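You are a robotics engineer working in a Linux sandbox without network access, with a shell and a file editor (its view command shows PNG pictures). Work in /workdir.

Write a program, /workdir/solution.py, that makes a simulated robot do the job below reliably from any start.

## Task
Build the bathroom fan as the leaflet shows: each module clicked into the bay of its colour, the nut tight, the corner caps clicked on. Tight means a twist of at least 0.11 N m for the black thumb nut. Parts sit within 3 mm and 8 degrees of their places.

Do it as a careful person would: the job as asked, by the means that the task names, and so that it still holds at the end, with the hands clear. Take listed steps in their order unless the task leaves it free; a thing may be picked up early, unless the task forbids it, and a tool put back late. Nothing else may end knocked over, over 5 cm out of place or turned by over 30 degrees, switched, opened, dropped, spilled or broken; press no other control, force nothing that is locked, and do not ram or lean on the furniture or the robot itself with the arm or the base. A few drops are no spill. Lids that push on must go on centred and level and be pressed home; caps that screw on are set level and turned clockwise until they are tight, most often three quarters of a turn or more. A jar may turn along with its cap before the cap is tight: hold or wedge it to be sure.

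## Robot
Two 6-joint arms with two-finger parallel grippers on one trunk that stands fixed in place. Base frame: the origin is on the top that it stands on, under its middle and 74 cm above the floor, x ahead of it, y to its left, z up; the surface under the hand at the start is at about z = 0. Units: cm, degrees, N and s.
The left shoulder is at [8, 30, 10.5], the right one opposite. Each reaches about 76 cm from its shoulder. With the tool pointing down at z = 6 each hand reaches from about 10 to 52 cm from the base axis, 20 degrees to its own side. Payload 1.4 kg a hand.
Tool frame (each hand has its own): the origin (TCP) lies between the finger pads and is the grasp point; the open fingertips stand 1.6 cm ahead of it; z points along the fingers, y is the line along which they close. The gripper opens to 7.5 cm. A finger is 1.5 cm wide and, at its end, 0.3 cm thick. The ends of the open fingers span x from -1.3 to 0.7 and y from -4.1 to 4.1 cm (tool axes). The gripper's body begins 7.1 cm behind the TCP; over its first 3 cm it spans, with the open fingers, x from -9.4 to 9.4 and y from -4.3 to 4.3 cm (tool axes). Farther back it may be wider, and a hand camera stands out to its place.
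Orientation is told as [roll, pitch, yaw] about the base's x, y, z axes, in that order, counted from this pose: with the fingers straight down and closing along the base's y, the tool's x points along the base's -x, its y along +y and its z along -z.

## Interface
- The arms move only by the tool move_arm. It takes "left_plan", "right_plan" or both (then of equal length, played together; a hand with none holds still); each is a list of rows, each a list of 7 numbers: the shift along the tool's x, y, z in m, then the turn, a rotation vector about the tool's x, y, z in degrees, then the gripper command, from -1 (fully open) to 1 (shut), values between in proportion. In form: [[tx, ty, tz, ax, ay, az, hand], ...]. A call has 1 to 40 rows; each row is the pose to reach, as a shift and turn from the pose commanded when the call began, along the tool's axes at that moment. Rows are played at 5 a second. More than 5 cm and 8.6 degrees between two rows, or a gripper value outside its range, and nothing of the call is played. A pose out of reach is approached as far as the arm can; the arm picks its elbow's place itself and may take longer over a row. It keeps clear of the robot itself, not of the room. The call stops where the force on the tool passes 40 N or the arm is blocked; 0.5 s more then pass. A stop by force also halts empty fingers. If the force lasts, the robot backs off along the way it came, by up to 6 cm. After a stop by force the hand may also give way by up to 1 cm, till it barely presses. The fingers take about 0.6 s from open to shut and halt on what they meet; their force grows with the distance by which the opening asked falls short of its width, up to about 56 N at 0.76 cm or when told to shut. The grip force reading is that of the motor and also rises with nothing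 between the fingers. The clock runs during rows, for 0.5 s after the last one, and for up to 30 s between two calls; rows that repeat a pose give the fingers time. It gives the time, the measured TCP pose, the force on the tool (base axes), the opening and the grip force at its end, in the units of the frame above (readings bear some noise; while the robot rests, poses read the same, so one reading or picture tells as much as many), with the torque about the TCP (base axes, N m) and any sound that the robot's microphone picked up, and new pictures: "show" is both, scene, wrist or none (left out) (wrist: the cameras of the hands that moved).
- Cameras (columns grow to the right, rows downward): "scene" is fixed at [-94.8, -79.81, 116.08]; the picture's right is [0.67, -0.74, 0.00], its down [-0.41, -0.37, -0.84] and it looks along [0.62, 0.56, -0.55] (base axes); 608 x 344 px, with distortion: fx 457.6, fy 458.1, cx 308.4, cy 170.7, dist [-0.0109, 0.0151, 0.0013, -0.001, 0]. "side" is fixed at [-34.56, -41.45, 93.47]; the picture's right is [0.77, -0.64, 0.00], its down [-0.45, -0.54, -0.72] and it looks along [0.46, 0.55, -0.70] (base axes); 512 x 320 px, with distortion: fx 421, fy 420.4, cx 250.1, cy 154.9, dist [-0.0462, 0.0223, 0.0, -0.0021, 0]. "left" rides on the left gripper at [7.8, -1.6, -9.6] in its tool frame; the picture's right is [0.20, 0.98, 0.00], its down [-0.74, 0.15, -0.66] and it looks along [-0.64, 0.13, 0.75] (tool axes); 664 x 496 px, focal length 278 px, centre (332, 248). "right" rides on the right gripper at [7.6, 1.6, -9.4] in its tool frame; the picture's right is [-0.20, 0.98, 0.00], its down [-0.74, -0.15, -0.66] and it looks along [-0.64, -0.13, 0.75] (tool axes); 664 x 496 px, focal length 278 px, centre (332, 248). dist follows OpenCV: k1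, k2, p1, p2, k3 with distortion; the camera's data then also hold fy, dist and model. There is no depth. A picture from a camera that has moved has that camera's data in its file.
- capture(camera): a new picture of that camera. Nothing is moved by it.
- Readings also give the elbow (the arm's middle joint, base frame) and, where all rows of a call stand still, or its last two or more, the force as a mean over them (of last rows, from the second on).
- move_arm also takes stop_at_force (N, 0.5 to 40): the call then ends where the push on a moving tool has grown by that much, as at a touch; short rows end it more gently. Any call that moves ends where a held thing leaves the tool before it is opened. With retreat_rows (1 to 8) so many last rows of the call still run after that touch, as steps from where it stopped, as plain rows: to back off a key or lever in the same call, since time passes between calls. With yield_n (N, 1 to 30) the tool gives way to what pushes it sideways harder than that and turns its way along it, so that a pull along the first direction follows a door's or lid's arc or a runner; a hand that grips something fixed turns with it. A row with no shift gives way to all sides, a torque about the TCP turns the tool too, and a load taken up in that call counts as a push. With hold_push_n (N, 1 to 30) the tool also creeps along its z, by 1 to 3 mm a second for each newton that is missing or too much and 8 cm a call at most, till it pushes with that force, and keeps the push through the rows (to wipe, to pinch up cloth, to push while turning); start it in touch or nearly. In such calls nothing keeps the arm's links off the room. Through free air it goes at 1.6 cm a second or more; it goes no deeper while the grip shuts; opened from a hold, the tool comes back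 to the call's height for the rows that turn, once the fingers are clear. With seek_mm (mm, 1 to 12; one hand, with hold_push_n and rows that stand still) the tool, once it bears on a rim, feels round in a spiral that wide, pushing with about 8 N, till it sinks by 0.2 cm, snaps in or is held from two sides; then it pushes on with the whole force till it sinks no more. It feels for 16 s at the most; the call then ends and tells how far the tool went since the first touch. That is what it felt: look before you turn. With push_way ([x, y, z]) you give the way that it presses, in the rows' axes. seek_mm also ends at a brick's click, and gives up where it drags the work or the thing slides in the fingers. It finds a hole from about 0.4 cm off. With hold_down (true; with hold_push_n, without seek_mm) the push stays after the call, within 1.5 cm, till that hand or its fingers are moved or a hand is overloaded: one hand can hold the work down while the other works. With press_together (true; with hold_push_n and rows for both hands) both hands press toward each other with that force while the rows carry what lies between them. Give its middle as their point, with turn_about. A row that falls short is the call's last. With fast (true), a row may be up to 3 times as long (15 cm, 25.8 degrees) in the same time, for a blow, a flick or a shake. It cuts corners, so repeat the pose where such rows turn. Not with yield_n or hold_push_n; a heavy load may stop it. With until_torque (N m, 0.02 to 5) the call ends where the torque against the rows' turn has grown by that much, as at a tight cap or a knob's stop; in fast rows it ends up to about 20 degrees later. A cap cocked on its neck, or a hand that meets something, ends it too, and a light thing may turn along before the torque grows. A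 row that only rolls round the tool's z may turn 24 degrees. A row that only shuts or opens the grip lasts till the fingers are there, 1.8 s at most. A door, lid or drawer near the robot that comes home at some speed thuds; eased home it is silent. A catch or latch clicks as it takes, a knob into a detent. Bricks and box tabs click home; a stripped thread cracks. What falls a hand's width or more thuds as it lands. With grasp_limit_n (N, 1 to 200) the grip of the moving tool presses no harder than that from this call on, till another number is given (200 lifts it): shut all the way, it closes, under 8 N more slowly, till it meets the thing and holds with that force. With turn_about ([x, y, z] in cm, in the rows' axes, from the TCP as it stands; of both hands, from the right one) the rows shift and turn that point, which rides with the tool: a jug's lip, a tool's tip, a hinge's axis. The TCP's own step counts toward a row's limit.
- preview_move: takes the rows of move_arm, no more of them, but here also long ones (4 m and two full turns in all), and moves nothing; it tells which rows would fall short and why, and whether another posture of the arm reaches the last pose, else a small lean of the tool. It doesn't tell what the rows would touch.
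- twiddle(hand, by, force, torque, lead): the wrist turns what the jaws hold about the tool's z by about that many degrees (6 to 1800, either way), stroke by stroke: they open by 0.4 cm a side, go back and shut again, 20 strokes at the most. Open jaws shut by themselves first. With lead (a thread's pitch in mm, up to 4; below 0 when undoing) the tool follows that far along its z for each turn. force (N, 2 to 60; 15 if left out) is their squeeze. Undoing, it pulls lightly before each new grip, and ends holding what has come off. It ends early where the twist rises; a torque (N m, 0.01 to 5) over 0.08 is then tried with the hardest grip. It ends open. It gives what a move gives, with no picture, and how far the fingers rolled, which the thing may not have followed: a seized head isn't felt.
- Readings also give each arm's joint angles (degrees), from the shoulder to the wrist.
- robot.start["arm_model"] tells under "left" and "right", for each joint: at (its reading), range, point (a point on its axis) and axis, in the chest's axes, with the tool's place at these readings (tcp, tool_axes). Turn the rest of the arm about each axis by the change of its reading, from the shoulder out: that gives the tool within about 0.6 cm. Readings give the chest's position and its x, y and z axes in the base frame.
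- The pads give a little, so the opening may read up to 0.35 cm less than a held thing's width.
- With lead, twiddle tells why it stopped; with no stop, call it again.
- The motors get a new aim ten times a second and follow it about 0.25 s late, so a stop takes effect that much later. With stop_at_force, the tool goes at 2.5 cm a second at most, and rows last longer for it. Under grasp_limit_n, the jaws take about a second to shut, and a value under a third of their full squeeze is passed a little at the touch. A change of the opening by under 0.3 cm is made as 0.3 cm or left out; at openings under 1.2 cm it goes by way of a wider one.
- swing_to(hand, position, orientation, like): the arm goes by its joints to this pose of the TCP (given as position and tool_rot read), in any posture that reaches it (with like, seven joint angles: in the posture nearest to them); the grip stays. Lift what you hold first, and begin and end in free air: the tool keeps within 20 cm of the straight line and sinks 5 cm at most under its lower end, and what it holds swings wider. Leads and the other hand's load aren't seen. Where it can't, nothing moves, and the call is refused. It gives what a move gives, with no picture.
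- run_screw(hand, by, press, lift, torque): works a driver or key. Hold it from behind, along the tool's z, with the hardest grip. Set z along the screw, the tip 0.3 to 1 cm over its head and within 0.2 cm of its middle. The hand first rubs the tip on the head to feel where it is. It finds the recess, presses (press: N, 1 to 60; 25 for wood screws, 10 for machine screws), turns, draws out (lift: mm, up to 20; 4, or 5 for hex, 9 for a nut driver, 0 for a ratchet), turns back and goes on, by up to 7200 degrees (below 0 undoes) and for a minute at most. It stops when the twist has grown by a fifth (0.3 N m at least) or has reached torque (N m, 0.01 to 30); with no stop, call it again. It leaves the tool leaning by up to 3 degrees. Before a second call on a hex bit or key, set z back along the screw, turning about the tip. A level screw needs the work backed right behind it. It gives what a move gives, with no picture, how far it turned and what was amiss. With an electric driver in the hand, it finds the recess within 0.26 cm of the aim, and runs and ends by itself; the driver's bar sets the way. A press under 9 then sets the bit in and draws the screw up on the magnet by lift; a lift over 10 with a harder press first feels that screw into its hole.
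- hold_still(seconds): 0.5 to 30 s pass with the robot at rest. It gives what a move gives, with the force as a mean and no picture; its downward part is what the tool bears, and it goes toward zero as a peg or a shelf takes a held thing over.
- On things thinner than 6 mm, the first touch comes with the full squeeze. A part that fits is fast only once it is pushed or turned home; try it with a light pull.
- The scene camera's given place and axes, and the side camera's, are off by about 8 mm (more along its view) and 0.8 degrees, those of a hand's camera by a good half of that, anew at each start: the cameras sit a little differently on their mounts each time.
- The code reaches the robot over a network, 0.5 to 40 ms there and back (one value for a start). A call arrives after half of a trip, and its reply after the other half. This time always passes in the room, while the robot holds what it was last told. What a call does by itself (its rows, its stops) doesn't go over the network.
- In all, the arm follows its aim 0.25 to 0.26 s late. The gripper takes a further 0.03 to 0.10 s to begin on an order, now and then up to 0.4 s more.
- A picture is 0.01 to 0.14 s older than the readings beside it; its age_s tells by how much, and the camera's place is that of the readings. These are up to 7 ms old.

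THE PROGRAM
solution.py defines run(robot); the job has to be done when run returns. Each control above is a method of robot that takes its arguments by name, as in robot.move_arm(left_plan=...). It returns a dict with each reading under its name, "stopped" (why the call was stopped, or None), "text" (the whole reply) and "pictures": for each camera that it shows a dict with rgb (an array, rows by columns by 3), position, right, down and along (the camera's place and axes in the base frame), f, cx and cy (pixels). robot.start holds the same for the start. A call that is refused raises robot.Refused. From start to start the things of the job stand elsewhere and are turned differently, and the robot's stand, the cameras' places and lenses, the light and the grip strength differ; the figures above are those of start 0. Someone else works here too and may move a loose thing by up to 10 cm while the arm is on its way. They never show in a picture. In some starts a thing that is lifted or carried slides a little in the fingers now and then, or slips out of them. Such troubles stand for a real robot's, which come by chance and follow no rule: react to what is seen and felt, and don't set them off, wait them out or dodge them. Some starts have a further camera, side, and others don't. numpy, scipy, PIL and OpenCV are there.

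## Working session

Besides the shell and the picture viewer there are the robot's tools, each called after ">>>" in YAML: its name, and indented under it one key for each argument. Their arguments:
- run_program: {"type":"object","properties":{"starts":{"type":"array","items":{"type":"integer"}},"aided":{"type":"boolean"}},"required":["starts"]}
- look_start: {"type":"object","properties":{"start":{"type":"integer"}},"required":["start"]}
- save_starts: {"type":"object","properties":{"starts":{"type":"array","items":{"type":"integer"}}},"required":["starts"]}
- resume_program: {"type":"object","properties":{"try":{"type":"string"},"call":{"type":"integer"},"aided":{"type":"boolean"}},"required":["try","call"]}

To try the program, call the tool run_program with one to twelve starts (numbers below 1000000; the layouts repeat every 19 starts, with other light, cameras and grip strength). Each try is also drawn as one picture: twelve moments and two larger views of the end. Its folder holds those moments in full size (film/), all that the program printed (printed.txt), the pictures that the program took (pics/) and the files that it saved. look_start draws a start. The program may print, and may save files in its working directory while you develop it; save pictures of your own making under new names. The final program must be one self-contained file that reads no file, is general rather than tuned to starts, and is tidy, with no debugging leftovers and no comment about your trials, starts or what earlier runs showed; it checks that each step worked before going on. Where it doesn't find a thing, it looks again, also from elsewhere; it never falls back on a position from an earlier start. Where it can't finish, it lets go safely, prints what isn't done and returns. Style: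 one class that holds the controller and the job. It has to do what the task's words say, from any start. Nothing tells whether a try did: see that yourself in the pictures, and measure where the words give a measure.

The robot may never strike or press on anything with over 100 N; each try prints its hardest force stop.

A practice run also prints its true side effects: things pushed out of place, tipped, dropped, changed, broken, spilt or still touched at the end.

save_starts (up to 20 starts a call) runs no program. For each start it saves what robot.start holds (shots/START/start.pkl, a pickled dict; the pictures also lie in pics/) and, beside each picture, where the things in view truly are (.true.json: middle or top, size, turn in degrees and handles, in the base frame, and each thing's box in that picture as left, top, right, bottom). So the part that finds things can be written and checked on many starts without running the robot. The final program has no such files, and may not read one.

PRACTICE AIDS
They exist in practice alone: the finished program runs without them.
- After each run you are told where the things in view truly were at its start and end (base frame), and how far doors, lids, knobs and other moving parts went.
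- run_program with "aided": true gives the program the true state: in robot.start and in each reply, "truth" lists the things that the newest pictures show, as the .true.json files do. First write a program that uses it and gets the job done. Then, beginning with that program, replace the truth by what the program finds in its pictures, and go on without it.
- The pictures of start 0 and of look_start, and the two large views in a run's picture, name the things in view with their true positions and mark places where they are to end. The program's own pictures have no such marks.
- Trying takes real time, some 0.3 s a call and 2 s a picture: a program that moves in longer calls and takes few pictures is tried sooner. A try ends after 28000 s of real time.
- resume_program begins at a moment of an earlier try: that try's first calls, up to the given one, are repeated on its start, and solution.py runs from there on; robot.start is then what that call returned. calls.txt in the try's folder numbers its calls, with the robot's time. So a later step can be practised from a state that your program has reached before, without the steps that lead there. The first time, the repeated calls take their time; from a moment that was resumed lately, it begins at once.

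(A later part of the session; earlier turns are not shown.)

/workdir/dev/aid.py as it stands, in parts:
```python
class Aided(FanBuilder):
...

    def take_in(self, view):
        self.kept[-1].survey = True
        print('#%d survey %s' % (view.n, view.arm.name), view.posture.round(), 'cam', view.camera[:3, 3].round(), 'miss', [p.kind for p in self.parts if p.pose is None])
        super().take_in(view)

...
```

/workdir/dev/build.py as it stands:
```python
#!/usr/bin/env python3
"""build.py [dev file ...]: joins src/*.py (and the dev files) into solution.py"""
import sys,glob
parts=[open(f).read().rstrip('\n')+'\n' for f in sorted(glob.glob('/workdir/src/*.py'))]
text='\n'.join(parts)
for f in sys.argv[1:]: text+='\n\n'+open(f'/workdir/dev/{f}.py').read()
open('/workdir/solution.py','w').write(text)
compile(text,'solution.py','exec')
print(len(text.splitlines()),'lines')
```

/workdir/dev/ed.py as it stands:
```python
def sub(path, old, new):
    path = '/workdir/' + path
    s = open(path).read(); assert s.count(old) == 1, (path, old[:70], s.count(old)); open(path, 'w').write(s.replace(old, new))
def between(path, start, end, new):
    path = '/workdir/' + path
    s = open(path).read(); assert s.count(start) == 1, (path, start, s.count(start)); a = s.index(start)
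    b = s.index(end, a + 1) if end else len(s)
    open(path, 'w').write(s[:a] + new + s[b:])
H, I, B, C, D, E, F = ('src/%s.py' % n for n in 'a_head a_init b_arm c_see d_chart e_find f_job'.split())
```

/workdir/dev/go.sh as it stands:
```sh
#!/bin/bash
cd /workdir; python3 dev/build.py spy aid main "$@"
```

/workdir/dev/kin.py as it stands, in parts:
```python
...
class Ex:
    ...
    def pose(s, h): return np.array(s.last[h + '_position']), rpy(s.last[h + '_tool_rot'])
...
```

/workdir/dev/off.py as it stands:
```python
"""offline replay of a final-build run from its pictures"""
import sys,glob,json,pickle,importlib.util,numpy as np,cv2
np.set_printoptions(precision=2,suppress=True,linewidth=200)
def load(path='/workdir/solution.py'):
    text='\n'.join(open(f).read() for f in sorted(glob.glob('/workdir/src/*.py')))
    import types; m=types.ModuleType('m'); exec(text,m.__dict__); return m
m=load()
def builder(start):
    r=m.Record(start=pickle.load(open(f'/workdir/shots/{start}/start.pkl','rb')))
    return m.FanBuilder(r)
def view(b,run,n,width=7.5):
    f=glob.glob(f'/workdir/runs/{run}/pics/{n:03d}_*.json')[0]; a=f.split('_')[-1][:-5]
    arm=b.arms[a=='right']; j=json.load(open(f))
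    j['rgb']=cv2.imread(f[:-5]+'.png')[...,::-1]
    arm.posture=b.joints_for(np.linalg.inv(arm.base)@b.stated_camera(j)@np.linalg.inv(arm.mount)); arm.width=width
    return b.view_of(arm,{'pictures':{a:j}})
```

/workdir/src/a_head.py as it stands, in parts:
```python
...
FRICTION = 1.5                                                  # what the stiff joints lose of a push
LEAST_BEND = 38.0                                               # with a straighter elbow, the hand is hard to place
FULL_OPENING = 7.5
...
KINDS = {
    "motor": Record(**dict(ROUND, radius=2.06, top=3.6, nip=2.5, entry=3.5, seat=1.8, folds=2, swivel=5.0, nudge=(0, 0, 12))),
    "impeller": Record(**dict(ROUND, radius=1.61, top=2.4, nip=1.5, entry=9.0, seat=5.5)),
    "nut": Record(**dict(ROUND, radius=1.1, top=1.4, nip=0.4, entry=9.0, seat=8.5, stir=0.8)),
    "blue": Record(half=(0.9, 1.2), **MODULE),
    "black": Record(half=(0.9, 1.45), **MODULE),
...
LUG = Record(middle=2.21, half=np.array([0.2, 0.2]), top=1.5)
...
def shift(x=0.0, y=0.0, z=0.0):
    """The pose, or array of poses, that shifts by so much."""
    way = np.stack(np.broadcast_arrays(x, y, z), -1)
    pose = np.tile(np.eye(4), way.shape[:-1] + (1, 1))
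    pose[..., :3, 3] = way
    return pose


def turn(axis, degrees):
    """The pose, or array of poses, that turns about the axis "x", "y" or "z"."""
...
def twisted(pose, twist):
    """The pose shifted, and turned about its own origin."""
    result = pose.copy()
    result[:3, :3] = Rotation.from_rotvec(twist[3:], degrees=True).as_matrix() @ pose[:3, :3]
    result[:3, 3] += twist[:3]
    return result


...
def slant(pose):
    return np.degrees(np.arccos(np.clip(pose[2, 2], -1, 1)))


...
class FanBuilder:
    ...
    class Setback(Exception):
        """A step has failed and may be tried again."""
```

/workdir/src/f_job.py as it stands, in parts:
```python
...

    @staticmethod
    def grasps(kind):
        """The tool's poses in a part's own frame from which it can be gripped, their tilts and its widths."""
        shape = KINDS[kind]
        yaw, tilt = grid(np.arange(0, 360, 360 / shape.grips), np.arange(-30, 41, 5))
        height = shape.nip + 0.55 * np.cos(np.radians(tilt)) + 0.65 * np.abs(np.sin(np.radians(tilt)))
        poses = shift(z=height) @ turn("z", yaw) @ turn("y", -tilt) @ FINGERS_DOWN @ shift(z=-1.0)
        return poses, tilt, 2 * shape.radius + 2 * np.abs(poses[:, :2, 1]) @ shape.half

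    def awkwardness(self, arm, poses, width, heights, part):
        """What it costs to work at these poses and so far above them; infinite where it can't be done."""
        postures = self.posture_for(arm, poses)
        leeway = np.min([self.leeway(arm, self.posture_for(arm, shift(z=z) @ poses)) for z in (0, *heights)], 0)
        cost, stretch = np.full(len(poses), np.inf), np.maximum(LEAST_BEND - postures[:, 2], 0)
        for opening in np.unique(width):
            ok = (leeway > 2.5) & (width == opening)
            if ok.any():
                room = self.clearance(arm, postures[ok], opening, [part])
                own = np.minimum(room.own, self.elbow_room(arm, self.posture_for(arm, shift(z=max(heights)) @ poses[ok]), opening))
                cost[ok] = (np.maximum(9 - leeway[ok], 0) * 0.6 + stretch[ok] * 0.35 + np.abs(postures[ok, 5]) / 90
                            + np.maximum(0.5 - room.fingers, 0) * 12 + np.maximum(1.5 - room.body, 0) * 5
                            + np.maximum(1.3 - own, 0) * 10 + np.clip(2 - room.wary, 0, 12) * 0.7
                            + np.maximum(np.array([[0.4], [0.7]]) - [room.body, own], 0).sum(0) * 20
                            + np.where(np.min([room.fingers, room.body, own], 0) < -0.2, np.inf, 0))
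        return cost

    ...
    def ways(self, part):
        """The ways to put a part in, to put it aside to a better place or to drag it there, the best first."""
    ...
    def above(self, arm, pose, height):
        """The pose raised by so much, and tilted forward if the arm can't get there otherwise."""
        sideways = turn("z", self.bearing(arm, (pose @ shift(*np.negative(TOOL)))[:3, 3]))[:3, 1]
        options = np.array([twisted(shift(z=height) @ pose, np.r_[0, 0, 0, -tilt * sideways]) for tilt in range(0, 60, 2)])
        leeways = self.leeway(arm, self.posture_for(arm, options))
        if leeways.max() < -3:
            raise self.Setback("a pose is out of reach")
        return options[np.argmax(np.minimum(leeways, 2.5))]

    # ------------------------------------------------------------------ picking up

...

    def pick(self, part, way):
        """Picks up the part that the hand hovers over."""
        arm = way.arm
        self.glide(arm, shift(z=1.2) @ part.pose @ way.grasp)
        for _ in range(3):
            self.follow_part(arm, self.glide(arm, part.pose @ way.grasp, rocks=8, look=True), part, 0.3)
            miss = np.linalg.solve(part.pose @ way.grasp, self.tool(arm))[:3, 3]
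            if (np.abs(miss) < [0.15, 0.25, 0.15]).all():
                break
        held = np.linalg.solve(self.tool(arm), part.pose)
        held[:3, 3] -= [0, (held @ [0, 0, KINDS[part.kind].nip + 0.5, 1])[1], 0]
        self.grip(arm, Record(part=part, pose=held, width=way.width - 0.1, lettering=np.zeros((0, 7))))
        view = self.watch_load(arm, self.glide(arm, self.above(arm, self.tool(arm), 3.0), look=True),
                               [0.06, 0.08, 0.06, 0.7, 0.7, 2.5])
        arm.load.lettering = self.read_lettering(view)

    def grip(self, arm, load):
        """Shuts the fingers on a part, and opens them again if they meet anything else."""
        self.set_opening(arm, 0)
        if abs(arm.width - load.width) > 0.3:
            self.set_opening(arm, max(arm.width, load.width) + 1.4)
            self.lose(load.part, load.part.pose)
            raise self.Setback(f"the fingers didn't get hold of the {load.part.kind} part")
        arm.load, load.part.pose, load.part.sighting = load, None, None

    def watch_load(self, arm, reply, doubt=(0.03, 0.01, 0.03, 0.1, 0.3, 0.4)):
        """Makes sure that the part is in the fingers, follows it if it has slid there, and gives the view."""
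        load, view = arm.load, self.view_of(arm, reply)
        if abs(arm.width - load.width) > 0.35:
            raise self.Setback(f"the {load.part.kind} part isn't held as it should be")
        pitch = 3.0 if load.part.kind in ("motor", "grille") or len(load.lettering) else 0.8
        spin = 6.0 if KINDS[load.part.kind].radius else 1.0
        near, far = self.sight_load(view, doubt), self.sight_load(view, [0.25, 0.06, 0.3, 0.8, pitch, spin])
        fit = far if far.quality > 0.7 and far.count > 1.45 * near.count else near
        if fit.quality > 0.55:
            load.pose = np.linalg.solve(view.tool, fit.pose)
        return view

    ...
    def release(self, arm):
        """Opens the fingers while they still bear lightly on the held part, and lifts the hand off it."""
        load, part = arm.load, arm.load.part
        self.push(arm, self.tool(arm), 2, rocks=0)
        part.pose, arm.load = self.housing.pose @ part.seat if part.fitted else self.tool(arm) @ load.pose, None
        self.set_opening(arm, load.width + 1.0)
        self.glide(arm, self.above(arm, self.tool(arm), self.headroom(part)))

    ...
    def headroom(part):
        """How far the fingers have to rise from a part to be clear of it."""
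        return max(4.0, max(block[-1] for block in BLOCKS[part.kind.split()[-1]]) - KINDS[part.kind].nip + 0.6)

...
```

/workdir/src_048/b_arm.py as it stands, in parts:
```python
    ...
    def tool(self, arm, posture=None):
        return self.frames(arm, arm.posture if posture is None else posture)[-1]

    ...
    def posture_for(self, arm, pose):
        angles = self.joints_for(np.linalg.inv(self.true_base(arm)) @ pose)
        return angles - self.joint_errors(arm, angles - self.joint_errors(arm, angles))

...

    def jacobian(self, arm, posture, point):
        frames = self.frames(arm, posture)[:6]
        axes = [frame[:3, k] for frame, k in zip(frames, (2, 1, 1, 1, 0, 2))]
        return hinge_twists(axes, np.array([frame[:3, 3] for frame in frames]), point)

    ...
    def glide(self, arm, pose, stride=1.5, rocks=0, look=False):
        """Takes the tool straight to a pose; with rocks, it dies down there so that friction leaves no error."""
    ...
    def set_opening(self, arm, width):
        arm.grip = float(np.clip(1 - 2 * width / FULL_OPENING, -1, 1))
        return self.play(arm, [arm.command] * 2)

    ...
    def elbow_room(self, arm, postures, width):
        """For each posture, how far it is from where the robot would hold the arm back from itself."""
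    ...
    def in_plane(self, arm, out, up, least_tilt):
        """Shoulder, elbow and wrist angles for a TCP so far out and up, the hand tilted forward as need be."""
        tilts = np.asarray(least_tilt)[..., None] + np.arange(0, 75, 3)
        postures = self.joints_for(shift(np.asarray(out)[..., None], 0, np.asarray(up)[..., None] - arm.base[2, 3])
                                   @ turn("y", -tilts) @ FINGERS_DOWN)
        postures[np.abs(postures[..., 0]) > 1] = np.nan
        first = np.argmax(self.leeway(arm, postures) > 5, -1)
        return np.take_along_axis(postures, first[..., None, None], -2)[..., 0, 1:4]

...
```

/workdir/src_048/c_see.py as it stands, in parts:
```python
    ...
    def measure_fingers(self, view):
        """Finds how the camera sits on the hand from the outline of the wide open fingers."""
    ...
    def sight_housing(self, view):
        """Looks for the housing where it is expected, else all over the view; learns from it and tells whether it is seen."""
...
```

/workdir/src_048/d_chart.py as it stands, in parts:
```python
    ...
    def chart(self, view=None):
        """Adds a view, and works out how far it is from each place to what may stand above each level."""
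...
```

```bash
cd /workdir/dev; python3 - <<'EOF'
from ed import *
sub(H,'''LEAST_BEND = 38.0 ''','''LEAST_BEND = 44.0 ''')
sub(B,'''    def jacobian(self, arm, posture, point):
''','''    def ease(self, arm, posture):
        """The leeway, with an elbow that is too straight counted as at its end."""
        return np.fmin(self.leeway(arm, posture), posture[..., 2] - LEAST_BEND)

    def jacobian(self, arm, posture, point):
''')
sub(B,'first = np.argmax(self.leeway(arm, postures) > 5, -1)','first = np.argmax(self.ease(arm, postures) > 5, -1)')
sub(F,'''        postures = self.posture_for(arm, poses)
        leeway = np.min([self.leeway(arm, self.posture_for(arm, shift(z=z) @ poses)) for z in (0, *heights)], 0)
        cost, stretch = np.full(len(poses), np.inf), np.maximum(LEAST_BEND - postures[:, 2], 0)
''','''        column = np.array([self.posture_for(arm, shift(z=z) @ poses) for z in (0, *heights)])
        postures, leeway, ease = column[0], self.leeway(arm, column).min(0), self.ease(arm, column).min(0)
        cost = np.full(len(poses), np.inf)
''')
sub(F,'self.elbow_room(arm, self.posture_for(arm, shift(z=max(heights)) @ poses[ok]), opening))','self.elbow_room(arm, column[-1, ok], opening))')
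sub(F,'np.maximum(9 - leeway[ok], 0) * 0.6 + stretch[ok] * 0.35 + ','np.maximum(9 - ease[ok], 0) * 0.6 + ')
between(F,'''        options = np.array([twisted(shift(z=height)''','''    # ------------------------------------------------------------------ picking up''','''        tilts = np.arange(0, 60, 2)
        options = np.array([twisted(shift(z=height) @ pose, np.r_[0, 0, 0, -tilt * sideways]) for tilt in tilts])
        postures = self.posture_for(arm, options)
        if self.leeway(arm, postures).max() < -3:
            raise self.Setback("a pose is out of reach")
        return options[np.argmax(np.minimum(self.ease(arm, postures), 2.5) - 0.3 * tilts)]

''')
sub(F,'''        for _ in range(3):
            self.follow_part(arm, self.glide(arm, part.pose @ way.grasp, rocks=8, look=True), part, 0.3)
            miss = np.linalg.solve(part.pose @ way.grasp, self.tool(arm))[:3, 3]
            if (np.abs(miss) < [0.15, 0.25, 0.15]).all():
                break
''','''        for tolerance in (1, 1.3, 2, 2.5, 3, 4):
            self.follow_part(arm, self.glide(arm, part.pose @ way.grasp, rocks=8, look=True), part, 0.3)
            miss = np.linalg.solve(part.pose @ way.grasp, self.tool(arm))[:3, 3]
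            if (np.abs(miss) / [0.15, 0.25, 0.15] < tolerance).all():
                break
        else:
            raise self.Setback(f"the fingers don't get to the {part.kind} part")
''')
sub(F,'''    def grip(self, arm, load):
        """Shuts the fingers on a part, and opens them again if they meet anything else."""
        self.set_opening(arm, 0)
        if abs(arm.width - load.width) > 0.3:
''','''    @staticmethod
    def misfit_width(arm, load):
        """By how much the opening is off the part's width; the toppled motor may be held by its lugs."""
        lugs = 2 * (LUG.middle + LUG.half[0] - KINDS["motor"].radius) * (load.part.kind == "toppled motor")
        return max(load.width - arm.width, arm.width - load.width - lugs)

    def grip(self, arm, load):
        """Shuts the fingers on a part, and opens them again if they meet anything else."""
        self.set_opening(arm, 0)
        if self.misfit_width(arm, load) > 0.3:
'''.replace('misfit_width','width_error'))
sub(F,'if abs(arm.width - load.width) > 0.35:\n            raise self.Setback(f"the {load.part.kind} part isn\'t held','if self.width_error(arm, load) > 0.35:\n            raise self.Setback(f"the {load.part.kind} part isn\'t held')
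sub(F,'''        self.set_opening(arm, load.width + 1.0)
        self.glide(arm, self.above(arm, self.tool(arm), self.headroom(part)))''','''        self.set_opening(arm, max(arm.width, load.width) + 1.0)
        self.glide(arm, self.above(arm, self.tool(arm), self.headroom(part)))''')
s=open('aid.py').read()
s=s.replace('''    def take_in(self, view):
''','''    def pick(self, part, way):
        self.picking = way
        try:
            return super().pick(part, way)
        finally:
            self.picking = None

    def follow_part(self, arm, reply, part, slack):
        ok = super().follow_part(arm, reply, part, slack)
        if getattr(self, 'picking', None):
            print('#%d   MISS' % self.robot.n, np.linalg.solve(part.pose @ self.picking.grasp, self.tool(arm))[:3, 3], 'elbow %.0f' % arm.posture[2], ok)
        return ok

    def take_in(self, view):
''',1)
open('aid.py','w').write(s)
EOF
grep -n "awkwardness(" ../src/*.py | cut -c1-200; grep -n "def above" -A12 ../src/f_job.py; ./go.sh job
```

```text
../src/f_job.py:12:    def awkwardness(self, arm, poses, width, heights, part):
../src/f_job.py:33:        costs = self.awkwardness(arm, poses, widths + 1.4, [1.5], part) + np.abs(tilts) / 6 + 0.5 * (widths - widths.min())
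../src/f_job.py:51:            costs = self.awkwardness(holds[0].arm, seat @ grasps, widths + 0.8, [shape.entry - shape.seat + 0.6], part)
../src/f_job.py:87:                costs[ok] += self.awkwardness(arm, shift(*share * step) @ poses[ok], np.zeros(ok.sum()), [1.5], part) / (1 + 3 * share)
../src/f_job.py:248:        costs = self.awkwardness(arm, poses @ np.linalg.inv(load.pose), np.full(len(poses), load.width + 1), [2.5], load.part)
../src/f_job.py:421:        costs = self.awkwardness(arm, nut.pose @ shift(z=-0.3) @ poses, widths + 1.0, [0.6], nut)
112:    def above(self, arm, pose, height):
113-        """The pose raised by so much, and tilted forward if the arm can't get there otherwise."""
114-        sideways = turn("z", self.bearing(arm, (pose @ shift(*np.negative(TOOL)))[:3, 3]))[:3, 1]
115-        tilts = np.arange(0, 60, 2)
116-        options = np.array([twisted(shift(z=height) @ pose, np.r_[0, 0, 0, -tilt * sideways]) for tilt in tilts])
117-        postures = self.posture_for(arm, options)
118-        if self.leeway(arm, postures).max() < -3:
119-            raise self.Setback("a pose is out of reach")
120-        return options[np.argmax(np.minimum(self.ease(arm, postures), 2.5) - 0.3 * tilts)]
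121-
122-    # ------------------------------------------------------------------ picking up
123-
124-    def sight_load(self, view, doubt):
2166 lines
```

```bash
cd /workdir/dev; python3 - <<'EOF'
from ed import *
sub(F,'def awkwardness(self, arm, poses, width, heights, part):','def awkwardness(self, arm, poses, width, height, part):')
sub(F,'''        column = np.array([self.posture_for(arm, shift(z=z) @ poses) for z in (0, *heights)])
        postures, leeway, ease = column[0], self.leeway(arm, column).min(0), self.ease(arm, column).min(0)
''','''        postures, lifted = both = self.posture_for(arm, shift(z=[[0], [height]]) @ poses)
        leeway, ease = self.leeway(arm, both).min(0), self.ease(arm, both).min(0)
''')
sub(F,'column[-1, ok]','lifted[ok]')
sub(F,'widths + 1.4, [1.5], part)','widths + 1.4, 1.5, part)')
sub(F,'[shape.entry - shape.seat + 0.6], part)','shape.entry - shape.seat + 0.6, part)')
sub(F,'np.zeros(ok.sum()), [1.5], part)','np.zeros(ok.sum()), 1.5, part)')
sub(F,'load.width + 1), [2.5], load.part)','load.width + 1), 2.5, load.part)')
sub(F,'widths + 1.0, [0.6], nut)','widths + 1.0, 0.6, nut)')
EOF
python3 - <<'EOF'
from off import *
b=builder(201); run='049_start201'
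for n in (11,15,18,23,26,29,31):
    v=view(b,run,n); b.measure_fingers(v); b.sight_housing(v); b.chart(v)
b.margins=[0*x+30 for x in b.margins]
for a in b.arms: a.parked=np.r_[a.home[0]+a.side*90,b.in_plane(a,20.,31.,0.),0,0]; print(len(a.lookouts))
for kind,xy in (('grille',(58.8,-4.8)),('impeller',(58.2,11.9)),('cap',(38.6,-12.8)),('cap',(66,0)),('blue',(1.9,9.3))):
    g=[p for p in b.parts if p.kind==kind][0]; g.pose=m.shift(*xy)@m.turn('z',-170)
    for k,w in zip(range(3),b.ways(g)):
        P=g.pose@w.grasp; print(kind,w.arm.name,'cost %.1f'%w.cost,'tilt %.0f'%(180-m.slant(w.grasp)),w.step is not None,b.posture_for(w.arm,P).round(),'hover',b.posture_for(w.arm,b.above(w.arm,P,4)).round(), 'tilt %.0f'%(180-m.slant(b.above(w.arm,P,4))))
    g.pose=None
EOF
./go.sh job
```

```text
24000
24000
grille right cost 7.0 tilt 40 False [21. 50. 57. 38. 21. 27.] hover [21. 51. 47. 47. 21. 27.] tilt 40
grille right cost 7.0 tilt 40 False [23. 47. 64. 30. 11. 13.] hover [23. 46. 56. 39. 11. 13.] tilt 40
grille right cost 7.1 tilt 40 False [26. 45. 66. 28. -0. -0.] hover [26. 45. 59. 37. -0. -0.] tilt 40
impeller left cost 5.2 tilt 30 False [-18.  47.  62.  41.  -6. -14.] hover [-18.  47.  53.  50.  -6. -14.] tilt 30
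impeller left cost 5.5 tilt 30 False [-17.  49.  57.  46. -14. -29.] hover [-17.  50.  46.  56. -14. -29.] tilt 30
impeller left cost 5.5 tilt 30 False [-18.  47.  62.  41.  -6. -14.] hover [-18.  47.  53.  50.  -6. -14.] tilt 30
cap left cost 5.4 tilt 30 False [-57.  48.  62.  44.  19.  34.] hover [-57.  47.  53.  53.  19.  34.] tilt 30
cap left cost 5.7 tilt 30 False [-57.  48.  62.  44.  19.  34.] hover [-57.  47.  53.  53.  19.  34.] tilt 30
cap left cost 5.7 tilt 30 False [-57.  48.  62.  44.  19.  34.] hover [-57.  47.  53.  53.  19.  34.] tilt 30
cap left cost 5.5 tilt 52 True [-24.  58.  56.  12.   0.  39.] hover [-24.  56.  50.  20.   0.  39.] tilt 52
cap left cost 5.8 tilt 52 True [-29.  57.  57.  14.  19.  54.] hover [-29.  55.  50.  22.  19.  54.] tilt 52
cap left cost 6.0 tilt 52 True [-27.  56.  58.  12.  10.  46.] hover [-26.  55.  52.  19.  10.  46.] tilt 52
blue right cost 3.1 tilt 5 False [ 92.  30.  88.  60.  -5. -82.] hover [ 92.  29.  82.  69.  -5. -82.] tilt 5
blue right cost 3.5 tilt 10 False [ 94.  30.  89.  60. -10. -84.] hover [ 94.  28.  82.  69. -10. -84.] tilt 10
blue left cost 6.6 tilt 35 False [-112.  -32.  153.   26.   20.   27.] hover [-112.  -35.  145.   36.   20.   27.] tilt 35
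2166 lines
```

>>> run_program:
  starts: [199,200,201,204,205,206,207,208,209,210,214,220]

```text
start 199: the program ran to its end; ended at 1352 s after 679 calls; force stops 0; side effects: none; picture: runs/051_start199/film.png
truly, at the start (base frame, cm): fan motor middle [53.2, -36.2, 3.6], turned 152.0 degrees; grey impeller middle [55.3, -62.8, 1.2], turned 67.0 degrees; fan grille middle [33.2, -52.5, 1.9], turned -43.0 degrees; green timer module middle [20.8, -13.2, 0.9], turned 178.0 degrees; orange terminal block middle [39.0, -17.7, 0.9], turned 36.0 degrees; black capacitor middle [33.0, -16.5, 0.9], turned -42.0 degrees; blue damp sensor middle [12.4, -20.8, 0.9], turned 22.0 degrees; black thumb nut middle [12.4, -34.4, 0.7], turned -91.0 degrees; grey corner cap middle [26.3, -14.8, 0.7], turned -145.0 degrees; grey corner cap middle [14.8, -15.0, 0.7], turned 142.0 degrees; grey corner cap middle [24.4, -9.1, 0.7], turned -22.0 degrees; grey corner cap middle [29.5, -6.7, 0.7], turned 128.0 degrees; leaflet middle [1.3, -53.2, 13.3], turned 134.0 degrees; fan housing middle [27.2, -29.3, 5.9], turned 135.0 degrees
truly, at the end (base frame, cm): fan motor middle [27.2, -29.3, 5.4], turned 133.0 degrees; grey impeller middle [27.2, -29.4, 6.7], turned 78.0 degrees; fan grille middle [27.2, -29.3, 9.5], turned -45.0 degrees; green timer module middle [22.8, -33.7, 8.3], turned 135.0 degrees; orange terminal block middle [31.5, -25.0, 8.3], turned -45.0 degrees; black capacitor middle [31.5, -33.7, 8.3], turned -45.0 degrees; blue damp sensor middle [22.8, -25.0, 8.3], turned -44.0 degrees; grey corner cap middle [27.2, -20.0, 10.5], turned -130.0 degrees; grey corner cap middle [27.2, -38.7, 10.5], turned 66.0 degrees; grey corner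 cap middle [17.8, -29.3, 10.5], turned -97.0 degrees; grey corner cap middle [36.5, -29.3, 10.5], turned 83.0 degrees; leaflet middle [1.3, -53.2, 13.3], turned 134.0 degrees; fan housing middle [27.2, -29.3, 5.9], turned 135.0 degrees
DONE t=1352

start 200: the program ran to its end; ended at 1140 s after 602 calls; force stops 0; side effects: none; picture: runs/051_start200/film.png
truly, at the start (base frame, cm): fan motor middle [40.5, 26.4, 3.6], turned 70.0 degrees; grey impeller middle [12.8, 59.6, 1.2], turned 46.0 degrees; fan grille middle [32.7, 46.1, 1.9], turned -119.0 degrees; green timer module middle [39.3, 16.7, 0.9], turned 51.0 degrees; orange terminal block middle [38.3, -0.9, 0.9], turned 36.0 degrees; black capacitor middle [29.2, 9.8, 0.9], turned -111.0 degrees; blue damp sensor middle [20.2, 5.6, 0.9], turned -122.0 degrees; black thumb nut middle [35.7, 11.6, 0.7], turned -165.0 degrees; grey corner cap middle [11.0, 4.5, 0.7], turned 154.0 degrees; grey corner cap middle [19.9, -14.5, 0.7], turned 101.0 degrees; grey corner cap middle [43.5, -10.2, 0.7], turned 68.0 degrees; grey corner cap middle [48.1, 6.0, 0.7], turned 162.0 degrees; fan carton middle [52.0, -27.0, 8.5], turned -99.0 degrees; fan housing middle [26.5, 25.0, 5.9], turned -90.0 degrees; leaflet middle [62.0, 34.1, 13.3], turned -88.0 degrees
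truly, at the end (base frame, cm): fan motor middle [26.5, 25.0, 5.4], turned -93.0 degrees; grey impeller middle [26.4, 25.1, 6.7], turned -43.0 degrees; fan grille middle [26.5, 24.9, 9.5], turned 180.0 degrees; green timer module middle [32.6, 24.9, 8.3], turned -92.0 degrees; orange terminal block middle [20.3, 25.0, 8.3], turned -90.0 degrees; black capacitor middle [26.5, 31.1, 8.3], turned -91.0 degrees; blue damp sensor middle [26.5, 18.8, 8.3], turned -90.0 degrees; black thumb nut middle [26.5, 25.0, 8.6], turned -164.0 degrees; grey corner cap middle [33.1, 31.5, 10.5], turned 101.0 degrees; grey corner cap middle [33.1, 18.3, 10.5], turned 98.0 degrees; grey corner cap middle [19.9, 18.4, 10.5], turned 161.0 degrees; fan carton middle [52.0, -27.0, 8.5], turned -99.0 degrees; fan housing middle [26.5, 25.0, 5.9], turned -90.0 degrees
DONE t=1140

start 201: the program ran to its end; ended at 1285 s after 645 calls; force stops 0; side effects: none; picture: runs/051_start201/film.png
truly, at the start (base frame, cm): fan motor middle [44.3, 19.3, 3.6], turned 59.0 degrees; grey impeller middle [51.2, 16.6, 1.2], turned -158.0 degrees; fan grille middle [58.8, -4.8, 1.9], turned -170.0 degrees; green timer module middle [37.4, 16.4, 0.9], turned -43.0 degrees; orange terminal block middle [8.0, -2.8, 0.9], turned -108.0 degrees; black capacitor middle [30.8, -10.1, 0.9], turned 7.0 degrees; blue damp sensor middle [1.9, 9.3, 0.9], turned 100.0 degrees; black thumb nut middle [23.6, 21.2, 0.7], turned 52.0 degrees; grey corner cap middle [41.4, -11.0, 0.7], turned 165.0 degrees; grey corner cap middle [16.9, -17.2, 0.7], turned 131.0 degrees; grey corner cap middle [25.5, -13.1, 0.7], turned 65.0 degrees; grey corner cap middle [15.8, 19.8, 0.7], turned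 139.0 degrees; fan housing middle [35.0, 3.5, 5.9], turned -180.0 degrees
truly, at the end (base frame, cm): fan motor middle [34.9, 3.5, 5.4], turned -2.0 degrees; grey impeller middle [35.0, 3.5, 6.7], turned -166.0 degrees; fan grille middle [34.9, 3.4, 9.5], turned -180.0 degrees; grey corner cap middle [28.3, 10.1, 10.5], turned 135.0 degrees; grey corner cap middle [41.5, -3.1, 10.5], turned 69.0 degrees; grey corner cap middle [41.5, 10.1, 10.5], turned 94.0 degrees; grey corner cap middle [28.3, -3.1, 10.5], turned -133.0 degrees; fan housing middle [34.9, 3.5, 5.9], turned -180.0 degrees
DONE t=1285

start 204: the program ran to its end; ended at 1167 s after 609 calls; force stops 0; side effects: none; picture: runs/051_start204/film.png
truly, at the start (base frame, cm): fan motor middle [21.6, 63.4, 3.6], turned 178.0 degrees; grey impeller middle [13.0, 53.6, 1.2], turned 34.0 degrees; fan grille middle [36.7, 49.9, 1.9], turned 93.0 degrees; green timer module middle [45.3, 19.7, 0.9], turned -141.0 degrees; orange terminal block middle [31.0, 11.7, 0.9], turned 110.0 degrees; black capacitor middle [25.6, 4.0, 0.9], turned -108.0 degrees; blue damp sensor middle [23.4, -2.5, 0.9], turned 18.0 degrees; black thumb nut middle [43.7, 7.7, 0.7], turned 65.0 degrees; grey corner cap middle [13.9, 19.0, 0.7], turned -51.0 degrees; grey corner cap middle [31.6, -0.1, 0.7], turned 129.0 degrees; grey corner cap middle [38.6, 6.5, 0.7], turned -16.0 degrees; grey corner cap middle [41.4, 26.8, 0.7], turned -154.0 degrees; fan carton middle [52.0, -27.0, 8.5], turned -99.0 degrees; fan housing middle [26.5, 25.0, 5.9], turned -90.0 degrees; leaflet middle [60.9, 25.0, 13.3], turned -90.0 degrees
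truly, at the end (base frame, cm): fan motor middle [26.5, 25.1, 5.4], turned 88.0 degrees; grey impeller middle [26.5, 25.2, 6.7], turned -62.0 degrees; fan grille middle [26.5, 25.0, 9.5], turned 90.0 degrees; green timer module middle [32.7, 25.1, 8.3], turned -90.0 degrees; blue damp sensor middle [26.5, 18.9, 8.3], turned 90.0 degrees; grey corner cap middle [33.1, 18.5, 10.5], turned 157.0 degrees; grey corner cap middle [19.9, 18.5, 10.5], turned -18.0 degrees; grey corner cap middle [33.1, 31.7, 10.5], turned -64.0 degrees; fan carton middle [52.0, -27.0, 8.5], turned -99.0 degrees; fan housing middle [26.5, 25.1, 5.9], turned -90.0 degrees
DONE t=1167

start 205: the program ran to its end; ended at 1511 s after 743 calls; force stops 0; side effects: none; picture: runs/051_start205/film.png
truly, at the start (base frame, cm): fan motor middle [16.0, 47.2, 3.6], turned 169.0 degrees; grey impeller middle [24.6, 67.5, 1.2], turned 178.0 degrees; fan grille middle [33.9, 47.7, 1.9], turned -64.0 degrees; green timer module middle [29.6, -4.4, 0.9], turned -41.0 degrees; orange terminal block middle [45.1, -6.4, 0.9], turned -93.0 degrees; black capacitor middle [9.4, 18.0, 0.9], turned -149.0 degrees; blue damp sensor middle [32.7, 10.5, 0.9], turned -165.0 degrees; black thumb nut middle [22.9, -2.2, 0.7], turned -72.0 degrees; grey corner cap middle [15.9, 24.5, 0.7], turned 177.0 degrees; grey corner cap middle [31.5, 6.4, 0.7], turned -10.0 degrees; grey corner cap middle [24.2, 11.1, 0.7], turned 27.0 degrees; grey corner cap middle [22.6, 1.9, 0.7], turned -155.0 degrees; fan carton middle [52.0, -26.9, 8.5], turned -99.0 degrees; fan housing middle [26.5, 25.0, 5.9], turned -90.0 degrees; leaflet middle [58.8, 23.3, 13.3], turned -93.0 degrees
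truly, at the end (base frame, cm): fan motor middle [26.5, 25.0, 5.4], turned 88.0 degrees; grey impeller middle [26.6, 25.0, 6.7], turned 87.0 degrees; fan grille middle [26.6, 25.1, 9.5], turned -90.0 degrees; green timer module middle [32.7, 25.1, 8.3], turned -90.0 degrees; orange terminal block middle [20.4, 25.1, 8.3], turned -90.0 degrees; black capacitor middle [26.5, 31.2, 8.3], turned -90.0 degrees; blue damp sensor middle [26.5, 18.9, 8.3], turned -89.0 degrees; black thumb nut middle [26.5, 25.0, 8.6], turned -38.0 degrees; grey corner cap middle [33.1, 31.7, 10.5], turned 26.0 degrees; grey corner cap middle [33.1, 18.5, 10.5], turned 76.0 degrees; grey corner cap middle [19.9, 18.5, 10.5], turned -63.0 degrees; grey corner cap middle [19.9, 31.7, 10.5], turned 26.0 degrees; fan carton middle [52.0, -26.9, 8.5], turned -99.0 degrees; fan housing middle [26.5, 25.1, 5.9], turned -90.0 degrees
DONE t=1511

start 206: the program ran to its end; ended at 1166 s after 611 calls; force stops 0; side effects: none; picture: runs/051_start206/film.png
truly, at the start (base frame, cm): fan motor middle [43.4, 24.6, 3.6], turned -70.0 degrees; grey impeller middle [19.7, 51.3, 1.2], turned 151.0 degrees; fan grille middle [40.8, 46.6, 1.9], turned 90.0 degrees; green timer module middle [47.3, 10.3, 0.9], turned 117.0 degrees; orange terminal block middle [18.7, 1.1, 0.9], turned 176.0 degrees; blue damp sensor middle [28.4, 6.5, 0.9], turned 129.0 degrees; black thumb nut middle [13.0, 12.6, 0.7], turned 141.0 degrees; grey corner cap middle [15.9, -10.5, 0.7], turned -89.0 degrees; grey corner cap middle [23.0, 8.6, 0.7], turned 46.0 degrees; grey corner cap middle [39.8, 17.4, 0.7], turned 90.0 degrees; grey corner cap middle [48.0, 4.0, 0.7], turned 42.0 degrees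; fan carton middle [52.0, -27.0, 8.5], turned -99.0 degrees; fan housing middle [26.5, 25.0, 5.9], turned -90.0 degrees; leaflet middle [62.6, 18.6, 13.3], turned -89.0 degrees
truly, at the end (base frame, cm): grey impeller middle [26.5, 24.9, 6.7], turned 93.0 degrees; fan grille middle [26.5, 24.9, 9.5], turned 90.0 degrees; green timer module middle [32.6, 25.0, 8.3], turned 89.0 degrees; black capacitor middle [26.5, 31.2, 8.3], turned -90.0 degrees; grey corner cap middle [33.1, 31.6, 10.5], turned 1.0 degrees; grey corner cap middle [19.8, 18.4, 10.5], turned 29.0 degrees; grey corner cap middle [33.0, 18.4, 10.5], turned 40.0 degrees; fan carton middle [52.0, -27.0, 8.5], turned -99.0 degrees; fan housing middle [26.5, 25.0, 5.9], turned -90.0 degrees
DONE t=1166

start 207: the program ran to its end; ended at 1266 s after 663 calls; force stops 0; side effects: none; picture: runs/051_start207/film.png
truly, at the start (base frame, cm): fan motor middle [13.7, 46.5, 3.6], turned -21.0 degrees; grey impeller middle [20.7, 66.9, 1.2], turned 53.0 degrees; fan grille middle [27.0, 48.5, 1.9], turned -89.0 degrees; green timer module middle [19.7, -12.7, 0.9], turned -13.0 degrees; orange terminal block middle [15.5, 4.8, 0.9], turned 5.0 degrees; black capacitor middle [11.6, 23.3, 0.9], turned 16.0 degrees; blue damp sensor middle [41.7, 24.6, 0.9], turned 9.0 degrees; black thumb nut middle [25.1, -12.7, 0.7], turned 14.0 degrees; grey corner cap middle [31.2, -10.6, 0.7], turned -51.0 degrees; grey corner cap middle [41.6, 34.5, 0.7], turned -1.0 degrees; grey corner cap middle [42.2, 20.5, 0.7], turned -157.0 degrees; grey corner cap middle [24.7, 5.5, 0.7], turned -63.0 degrees; fan carton middle [52.0, -27.0, 8.5], turned -99.0 degrees; fan housing middle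 [26.5, 25.0, 5.9], turned -90.0 degrees; leaflet middle [58.8, 29.6, 13.3], turned -100.0 degrees
truly, at the end (base frame, cm): fan motor middle [26.5, 25.0, 5.4], turned -92.0 degrees; grey impeller middle [26.4, 25.1, 6.7], turned -7.0 degrees; fan grille middle [26.5, 25.0, 9.5], turned 180.0 degrees; green timer module middle [32.6, 25.0, 8.3], turned -89.0 degrees; black capacitor middle [26.5, 31.2, 8.3], turned 90.0 degrees; grey corner cap middle [33.1, 31.6, 10.5], turned 130.0 degrees; grey corner cap middle [33.1, 18.4, 10.5], turned 149.0 degrees; grey corner cap middle [19.9, 18.4, 10.5], turned -98.0 degrees; fan carton middle [52.0, -27.0, 8.5], turned -99.0 degrees; fan housing middle [26.5, 25.0, 5.9], turned -90.0 degrees
DONE t=1266

start 208: the program ran to its end; ended at 1183 s after 616 calls; force stops 0; side effects: none; picture: runs/051_start208/film.png
truly, at the start (base frame, cm): fan motor middle [42.4, 32.3, 3.6], turned -78.0 degrees; grey impeller middle [13.3, 55.6, 1.2], turned -105.0 degrees; fan grille middle [40.4, 51.6, 1.9], turned -47.0 degrees; green timer module middle [33.2, -4.6, 0.9], turned -33.0 degrees; orange terminal block middle [28.1, 0.7, 0.9], turned -152.0 degrees; black capacitor middle [11.5, -1.0, 0.9], turned -51.0 degrees; blue damp sensor middle [16.7, -6.1, 0.9], turned 45.0 degrees; black thumb nut middle [41.7, 23.4, 0.7], turned -131.0 degrees; grey corner cap middle [36.8, 13.4, 0.7], turned -169.0 degrees; grey corner cap middle [30.5, 9.6, 0.7], turned 116.0 degrees; grey corner cap middle [26.4, 5.1, 0.7], turned 39.0 degrees; grey corner cap middle [38.6, -10.8, 0.7], turned 176.0 degrees; fan carton middle [52.0, -27.0, 8.5], turned -99.0 degrees; fan housing middle [26.5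, 25.0, 5.9], turned -90.0 degrees; leaflet middle [57.9, 15.4, 13.3], turned -94.0 degrees
truly, at the end (base frame, cm): fan motor middle [26.5, 25.0, 5.4], turned 88.0 degrees; grey impeller middle [26.6, 25.0, 6.7], turned 164.0 degrees; fan grille middle [26.6, 25.0, 9.5], turned 0.0 degrees; green timer module middle [32.7, 25.0, 8.3], turned -89.0 degrees; orange terminal block middle [20.4, 25.0, 8.3], turned -90.0 degrees; black capacitor middle [26.5, 31.1, 8.3], turned -91.0 degrees; blue damp sensor middle [26.6, 18.8, 8.3], turned 91.0 degrees; black thumb nut middle [26.5, 25.0, 8.6], turned 85.0 degrees; grey corner cap middle [33.1, 31.6, 10.5], turned 149.0 degrees; grey corner cap middle [33.2, 18.4, 10.5], turned 70.0 degrees; grey corner cap middle [20.0, 18.4, 10.5], turned -61.0 degrees; fan carton middle [52.0, -27.0, 8.5], turned -99.0 degrees; fan housing middle [26.5, 25.0, 5.9], turned -90.0 degrees
DONE t=1183

start 209: the program ran to its end; ended at 1212 s after 622 calls; force stops 0; side effects: none; picture: runs/051_start209/film.png
truly, at the start (base frame, cm): fan motor middle [15.5, 42.9, 3.6], turned 175.0 degrees; grey impeller middle [20.5, 63.3, 1.2], turned 104.0 degrees; fan grille middle [32.7, 47.2, 1.9], turned -83.0 degrees; green timer module middle [18.1, -9.2, 0.9], turned -92.0 degrees; orange terminal block middle [30.6, 6.7, 0.9], turned 16.0 degrees; black capacitor middle [11.6, 6.5, 0.9], turned -110.0 degrees; blue damp sensor middle [29.2, -12.7, 0.9], turned -71.0 degrees; black thumb nut middle [7.8, 16.1, 0.7], turned 176.0 degrees; grey corner cap middle [18.1, 6.4, 0.7], turned -106.0 degrees; grey corner cap middle [26.0, 1.7, 0.7], turned 71.0 degrees; grey corner cap middle [30.5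, 2.7, 0.7], turned -82.0 degrees; grey corner cap middle [28.5, 11.9, 0.7], turned 161.0 degrees; fan carton middle [52.0, -27.0, 8.5], turned -99.0 degrees; fan housing middle [26.5, 25.0, 5.9], turned -90.0 degrees; leaflet middle [57.6, 18.7, 13.3], turned -103.0 degrees
truly, at the end (base frame, cm): fan motor middle [26.6, 24.9, 5.4], turned 88.0 degrees; grey impeller middle [26.5, 24.9, 6.7], turned -18.0 degrees; fan grille middle [26.6, 24.9, 9.5], turned -90.0 degrees; green timer module middle [32.7, 24.9, 8.3], turned -90.0 degrees; blue damp sensor middle [26.6, 18.8, 8.3], turned -89.0 degrees; grey corner cap middle [33.2, 31.5, 10.5], turned -45.0 degrees; grey corner cap middle [20.0, 18.3, 10.5], turned -80.0 degrees; grey corner cap middle [33.2, 18.3, 10.5], turned 101.0 degrees; fan carton middle [52.0, -27.0, 8.5], turned -99.0 degrees; fan housing middle [26.6, 24.9, 5.9], turned -90.0 degrees
DONE t=1212

start 210: the program ran to its end; ended at 1361 s after 679 calls; force stops 0; side effects: none; picture: runs/051_start210/film.png
truly, at the start (base frame, cm): fan motor middle [12.3, 14.4, 3.6], turned 134.0 degrees; grey impeller middle [22.3, 70.7, 1.2], turned -177.0 degrees; fan grille middle [26.6, 51.1, 1.9], turned -76.0 degrees; green timer module middle [42.0, 33.9, 0.9], turned -145.0 degrees; orange terminal block middle [32.8, 5.2, 0.9], turned -164.0 degrees; black capacitor middle [39.6, 5.2, 0.9], turned 2.0 degrees; blue damp sensor middle [0.5, 19.5, 0.9], turned -130.0 degrees; black thumb nut middle [37.7, 12.1, 0.7], turned 112.0 degrees; grey corner cap middle [39.8, 0.0, 0.7], turned 98.0 degrees; grey corner cap middle [14.3, -1.0, 0.7], turned 162.0 degrees; grey corner cap middle [25.8, 3.0, 0.7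], turned 105.0 degrees; grey corner cap middle [13.7, 8.1, 0.7], turned 164.0 degrees; fan carton middle [52.0, -27.0, 8.5], turned -99.0 degrees; fan housing middle [26.5, 25.0, 5.9], turned -90.0 degrees; leaflet middle [58.7, 24.0, 13.3], turned -96.0 degrees
truly, at the end (base frame, cm): fan motor middle [26.5, 25.1, 5.4], turned 88.0 degrees; grey impeller middle [26.4, 25.0, 6.7], turned 27.0 degrees; fan grille middle [26.6, 25.0, 9.5], turned -90.0 degrees; green timer module middle [32.6, 25.0, 8.3], turned 89.0 degrees; grey corner cap middle [33.1, 31.6, 10.5], turned -172.0 degrees; grey corner cap middle [33.1, 18.4, 10.5], turned -137.0 degrees; grey corner cap middle [19.9, 18.4, 10.5], turned 136.0 degrees; fan carton middle [52.0, -27.0, 8.5], turned -99.0 degrees; fan housing middle [26.5, 25.0, 5.9], turned -90.0 degrees
DONE t=1361

start 214: the program ran to its end; ended at 866 s after 478 calls; force stops 0; side effects: none; picture: runs/051_start214/film.png
truly, at the start (base frame, cm): fan motor middle [41.9, 17.9, 3.6], turned -4.0 degrees; grey impeller middle [58.2, 11.9, 1.2], turned 118.0 degrees; fan grille middle [57.7, -9.8, 1.9], turned 106.0 degrees; green timer module middle [21.4, 14.5, 0.9], turned 44.0 degrees; orange terminal block middle [29.8, -16.4, 0.9], turned -96.0 degrees; black capacitor middle [48.3, 5.0, 0.9], turned 67.0 degrees; blue damp sensor middle [4.5, 12.6, 0.9], turned -131.0 degrees; black thumb nut middle [11.8, 11.8, 0.7], turned 9.0 degrees; grey corner cap middle [4.3, -8.2, 0.7], turned -164.0 degrees; grey corner cap middle [40.2, -9.0, 0.7], turned 107.0 degrees; grey corner cap middle [21.6, 1.4, 0.7], turned -103.0 degrees; grey corner cap middle [16.2, 24.3, 0.7], turned -117.0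 degrees; leaflet middle [37.3, -34.8, 13.3], turned -178.0 degrees; fan housing middle [35.0, 3.5, 5.9], turned 180.0 degrees
truly, at the end (base frame, cm): fan motor middle [34.9, 3.6, 5.4], turned -2.0 degrees; grey impeller middle [35.0, 3.4, 6.7], turned 117.0 degrees; fan grille middle [57.7, -9.8, 1.9], turned 106.0 degrees; green timer module middle [21.4, 14.5, 0.9], turned 44.0 degrees; orange terminal block middle [29.6, -15.7, 0.9], turned -123.0 degrees; black capacitor middle [41.1, 3.6, 8.3], turned -180.0 degrees; blue damp sensor middle [28.8, 3.6, 8.3], turned 1.0 degrees; black thumb nut middle [34.9, 3.6, 8.6], turned 12.0 degrees; grey corner cap middle [4.3, -8.2, 0.7], turned -164.0 degrees; grey corner cap middle [40.2, -9.0, 0.7], turned 107.0 degrees; grey corner cap middle [21.6, 1.4, 0.7], turned -103.0 degrees; leaflet middle [37.3, -34.8, 13.3], turned -178.0 degrees; fan housing middle [34.9, 3.6, 5.9], turned -180.0 degrees
STUCK

start 220: the program ran to its end; ended at 1168 s after 615 calls; force stops 0; side effects: none; picture: runs/051_start220/film.png
truly, at the start (base frame, cm): fan motor middle [44.3, 19.3, 3.6], turned 59.0 degrees; grey impeller middle [51.2, 16.6, 1.2], turned -158.0 degrees; fan grille middle [58.8, -4.8, 1.9], turned -170.0 degrees; green timer module middle [37.4, 16.4, 0.9], turned -43.0 degrees; orange terminal block middle [8.0, -2.8, 0.9], turned -108.0 degrees; black capacitor middle [30.8, -10.1, 0.9], turned 7.0 degrees; blue damp sensor middle [1.9, 9.3, 0.9], turned 100.0 degrees; black thumb nut middle [23.6, 21.2, 0.7], turned 52.0 degrees; grey corner cap middle [41.4, -11.0, 0.7], turned 165.0 degrees; fan housing middle [35.0, 3.5, 5.9], turned -180.0 degrees
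truly, at the end (base frame, cm): fan motor middle [34.9, 3.5, 5.4], turned -2.0 degrees; grey impeller middle [35.0, 3.4, 6.7], turned 171.0 degrees; fan grille middle [34.9, 3.5, 9.5], turned 180.0 degrees; green timer module middle [34.9, -2.7, 8.3], turned 0.0 degrees; orange terminal block middle [35.0, 9.6, 8.3], turned -179.0 degrees; black capacitor middle [41.1, 3.5, 8.3], turned 2.0 degrees; blue damp sensor middle [28.8, 3.5, 8.3], turned 0.0 degrees; black thumb nut middle [34.9, 3.5, 8.6], turned 9.0 degrees; grey corner cap middle [41.6, 10.1, 10.5], turned -166.0 degrees; grey corner cap middle [41.5, -3.1, 10.5], turned 11.0 degrees; fan housing middle [35.0, 3.5, 5.9], turned 180.0 degrees
DONE t=1168
```

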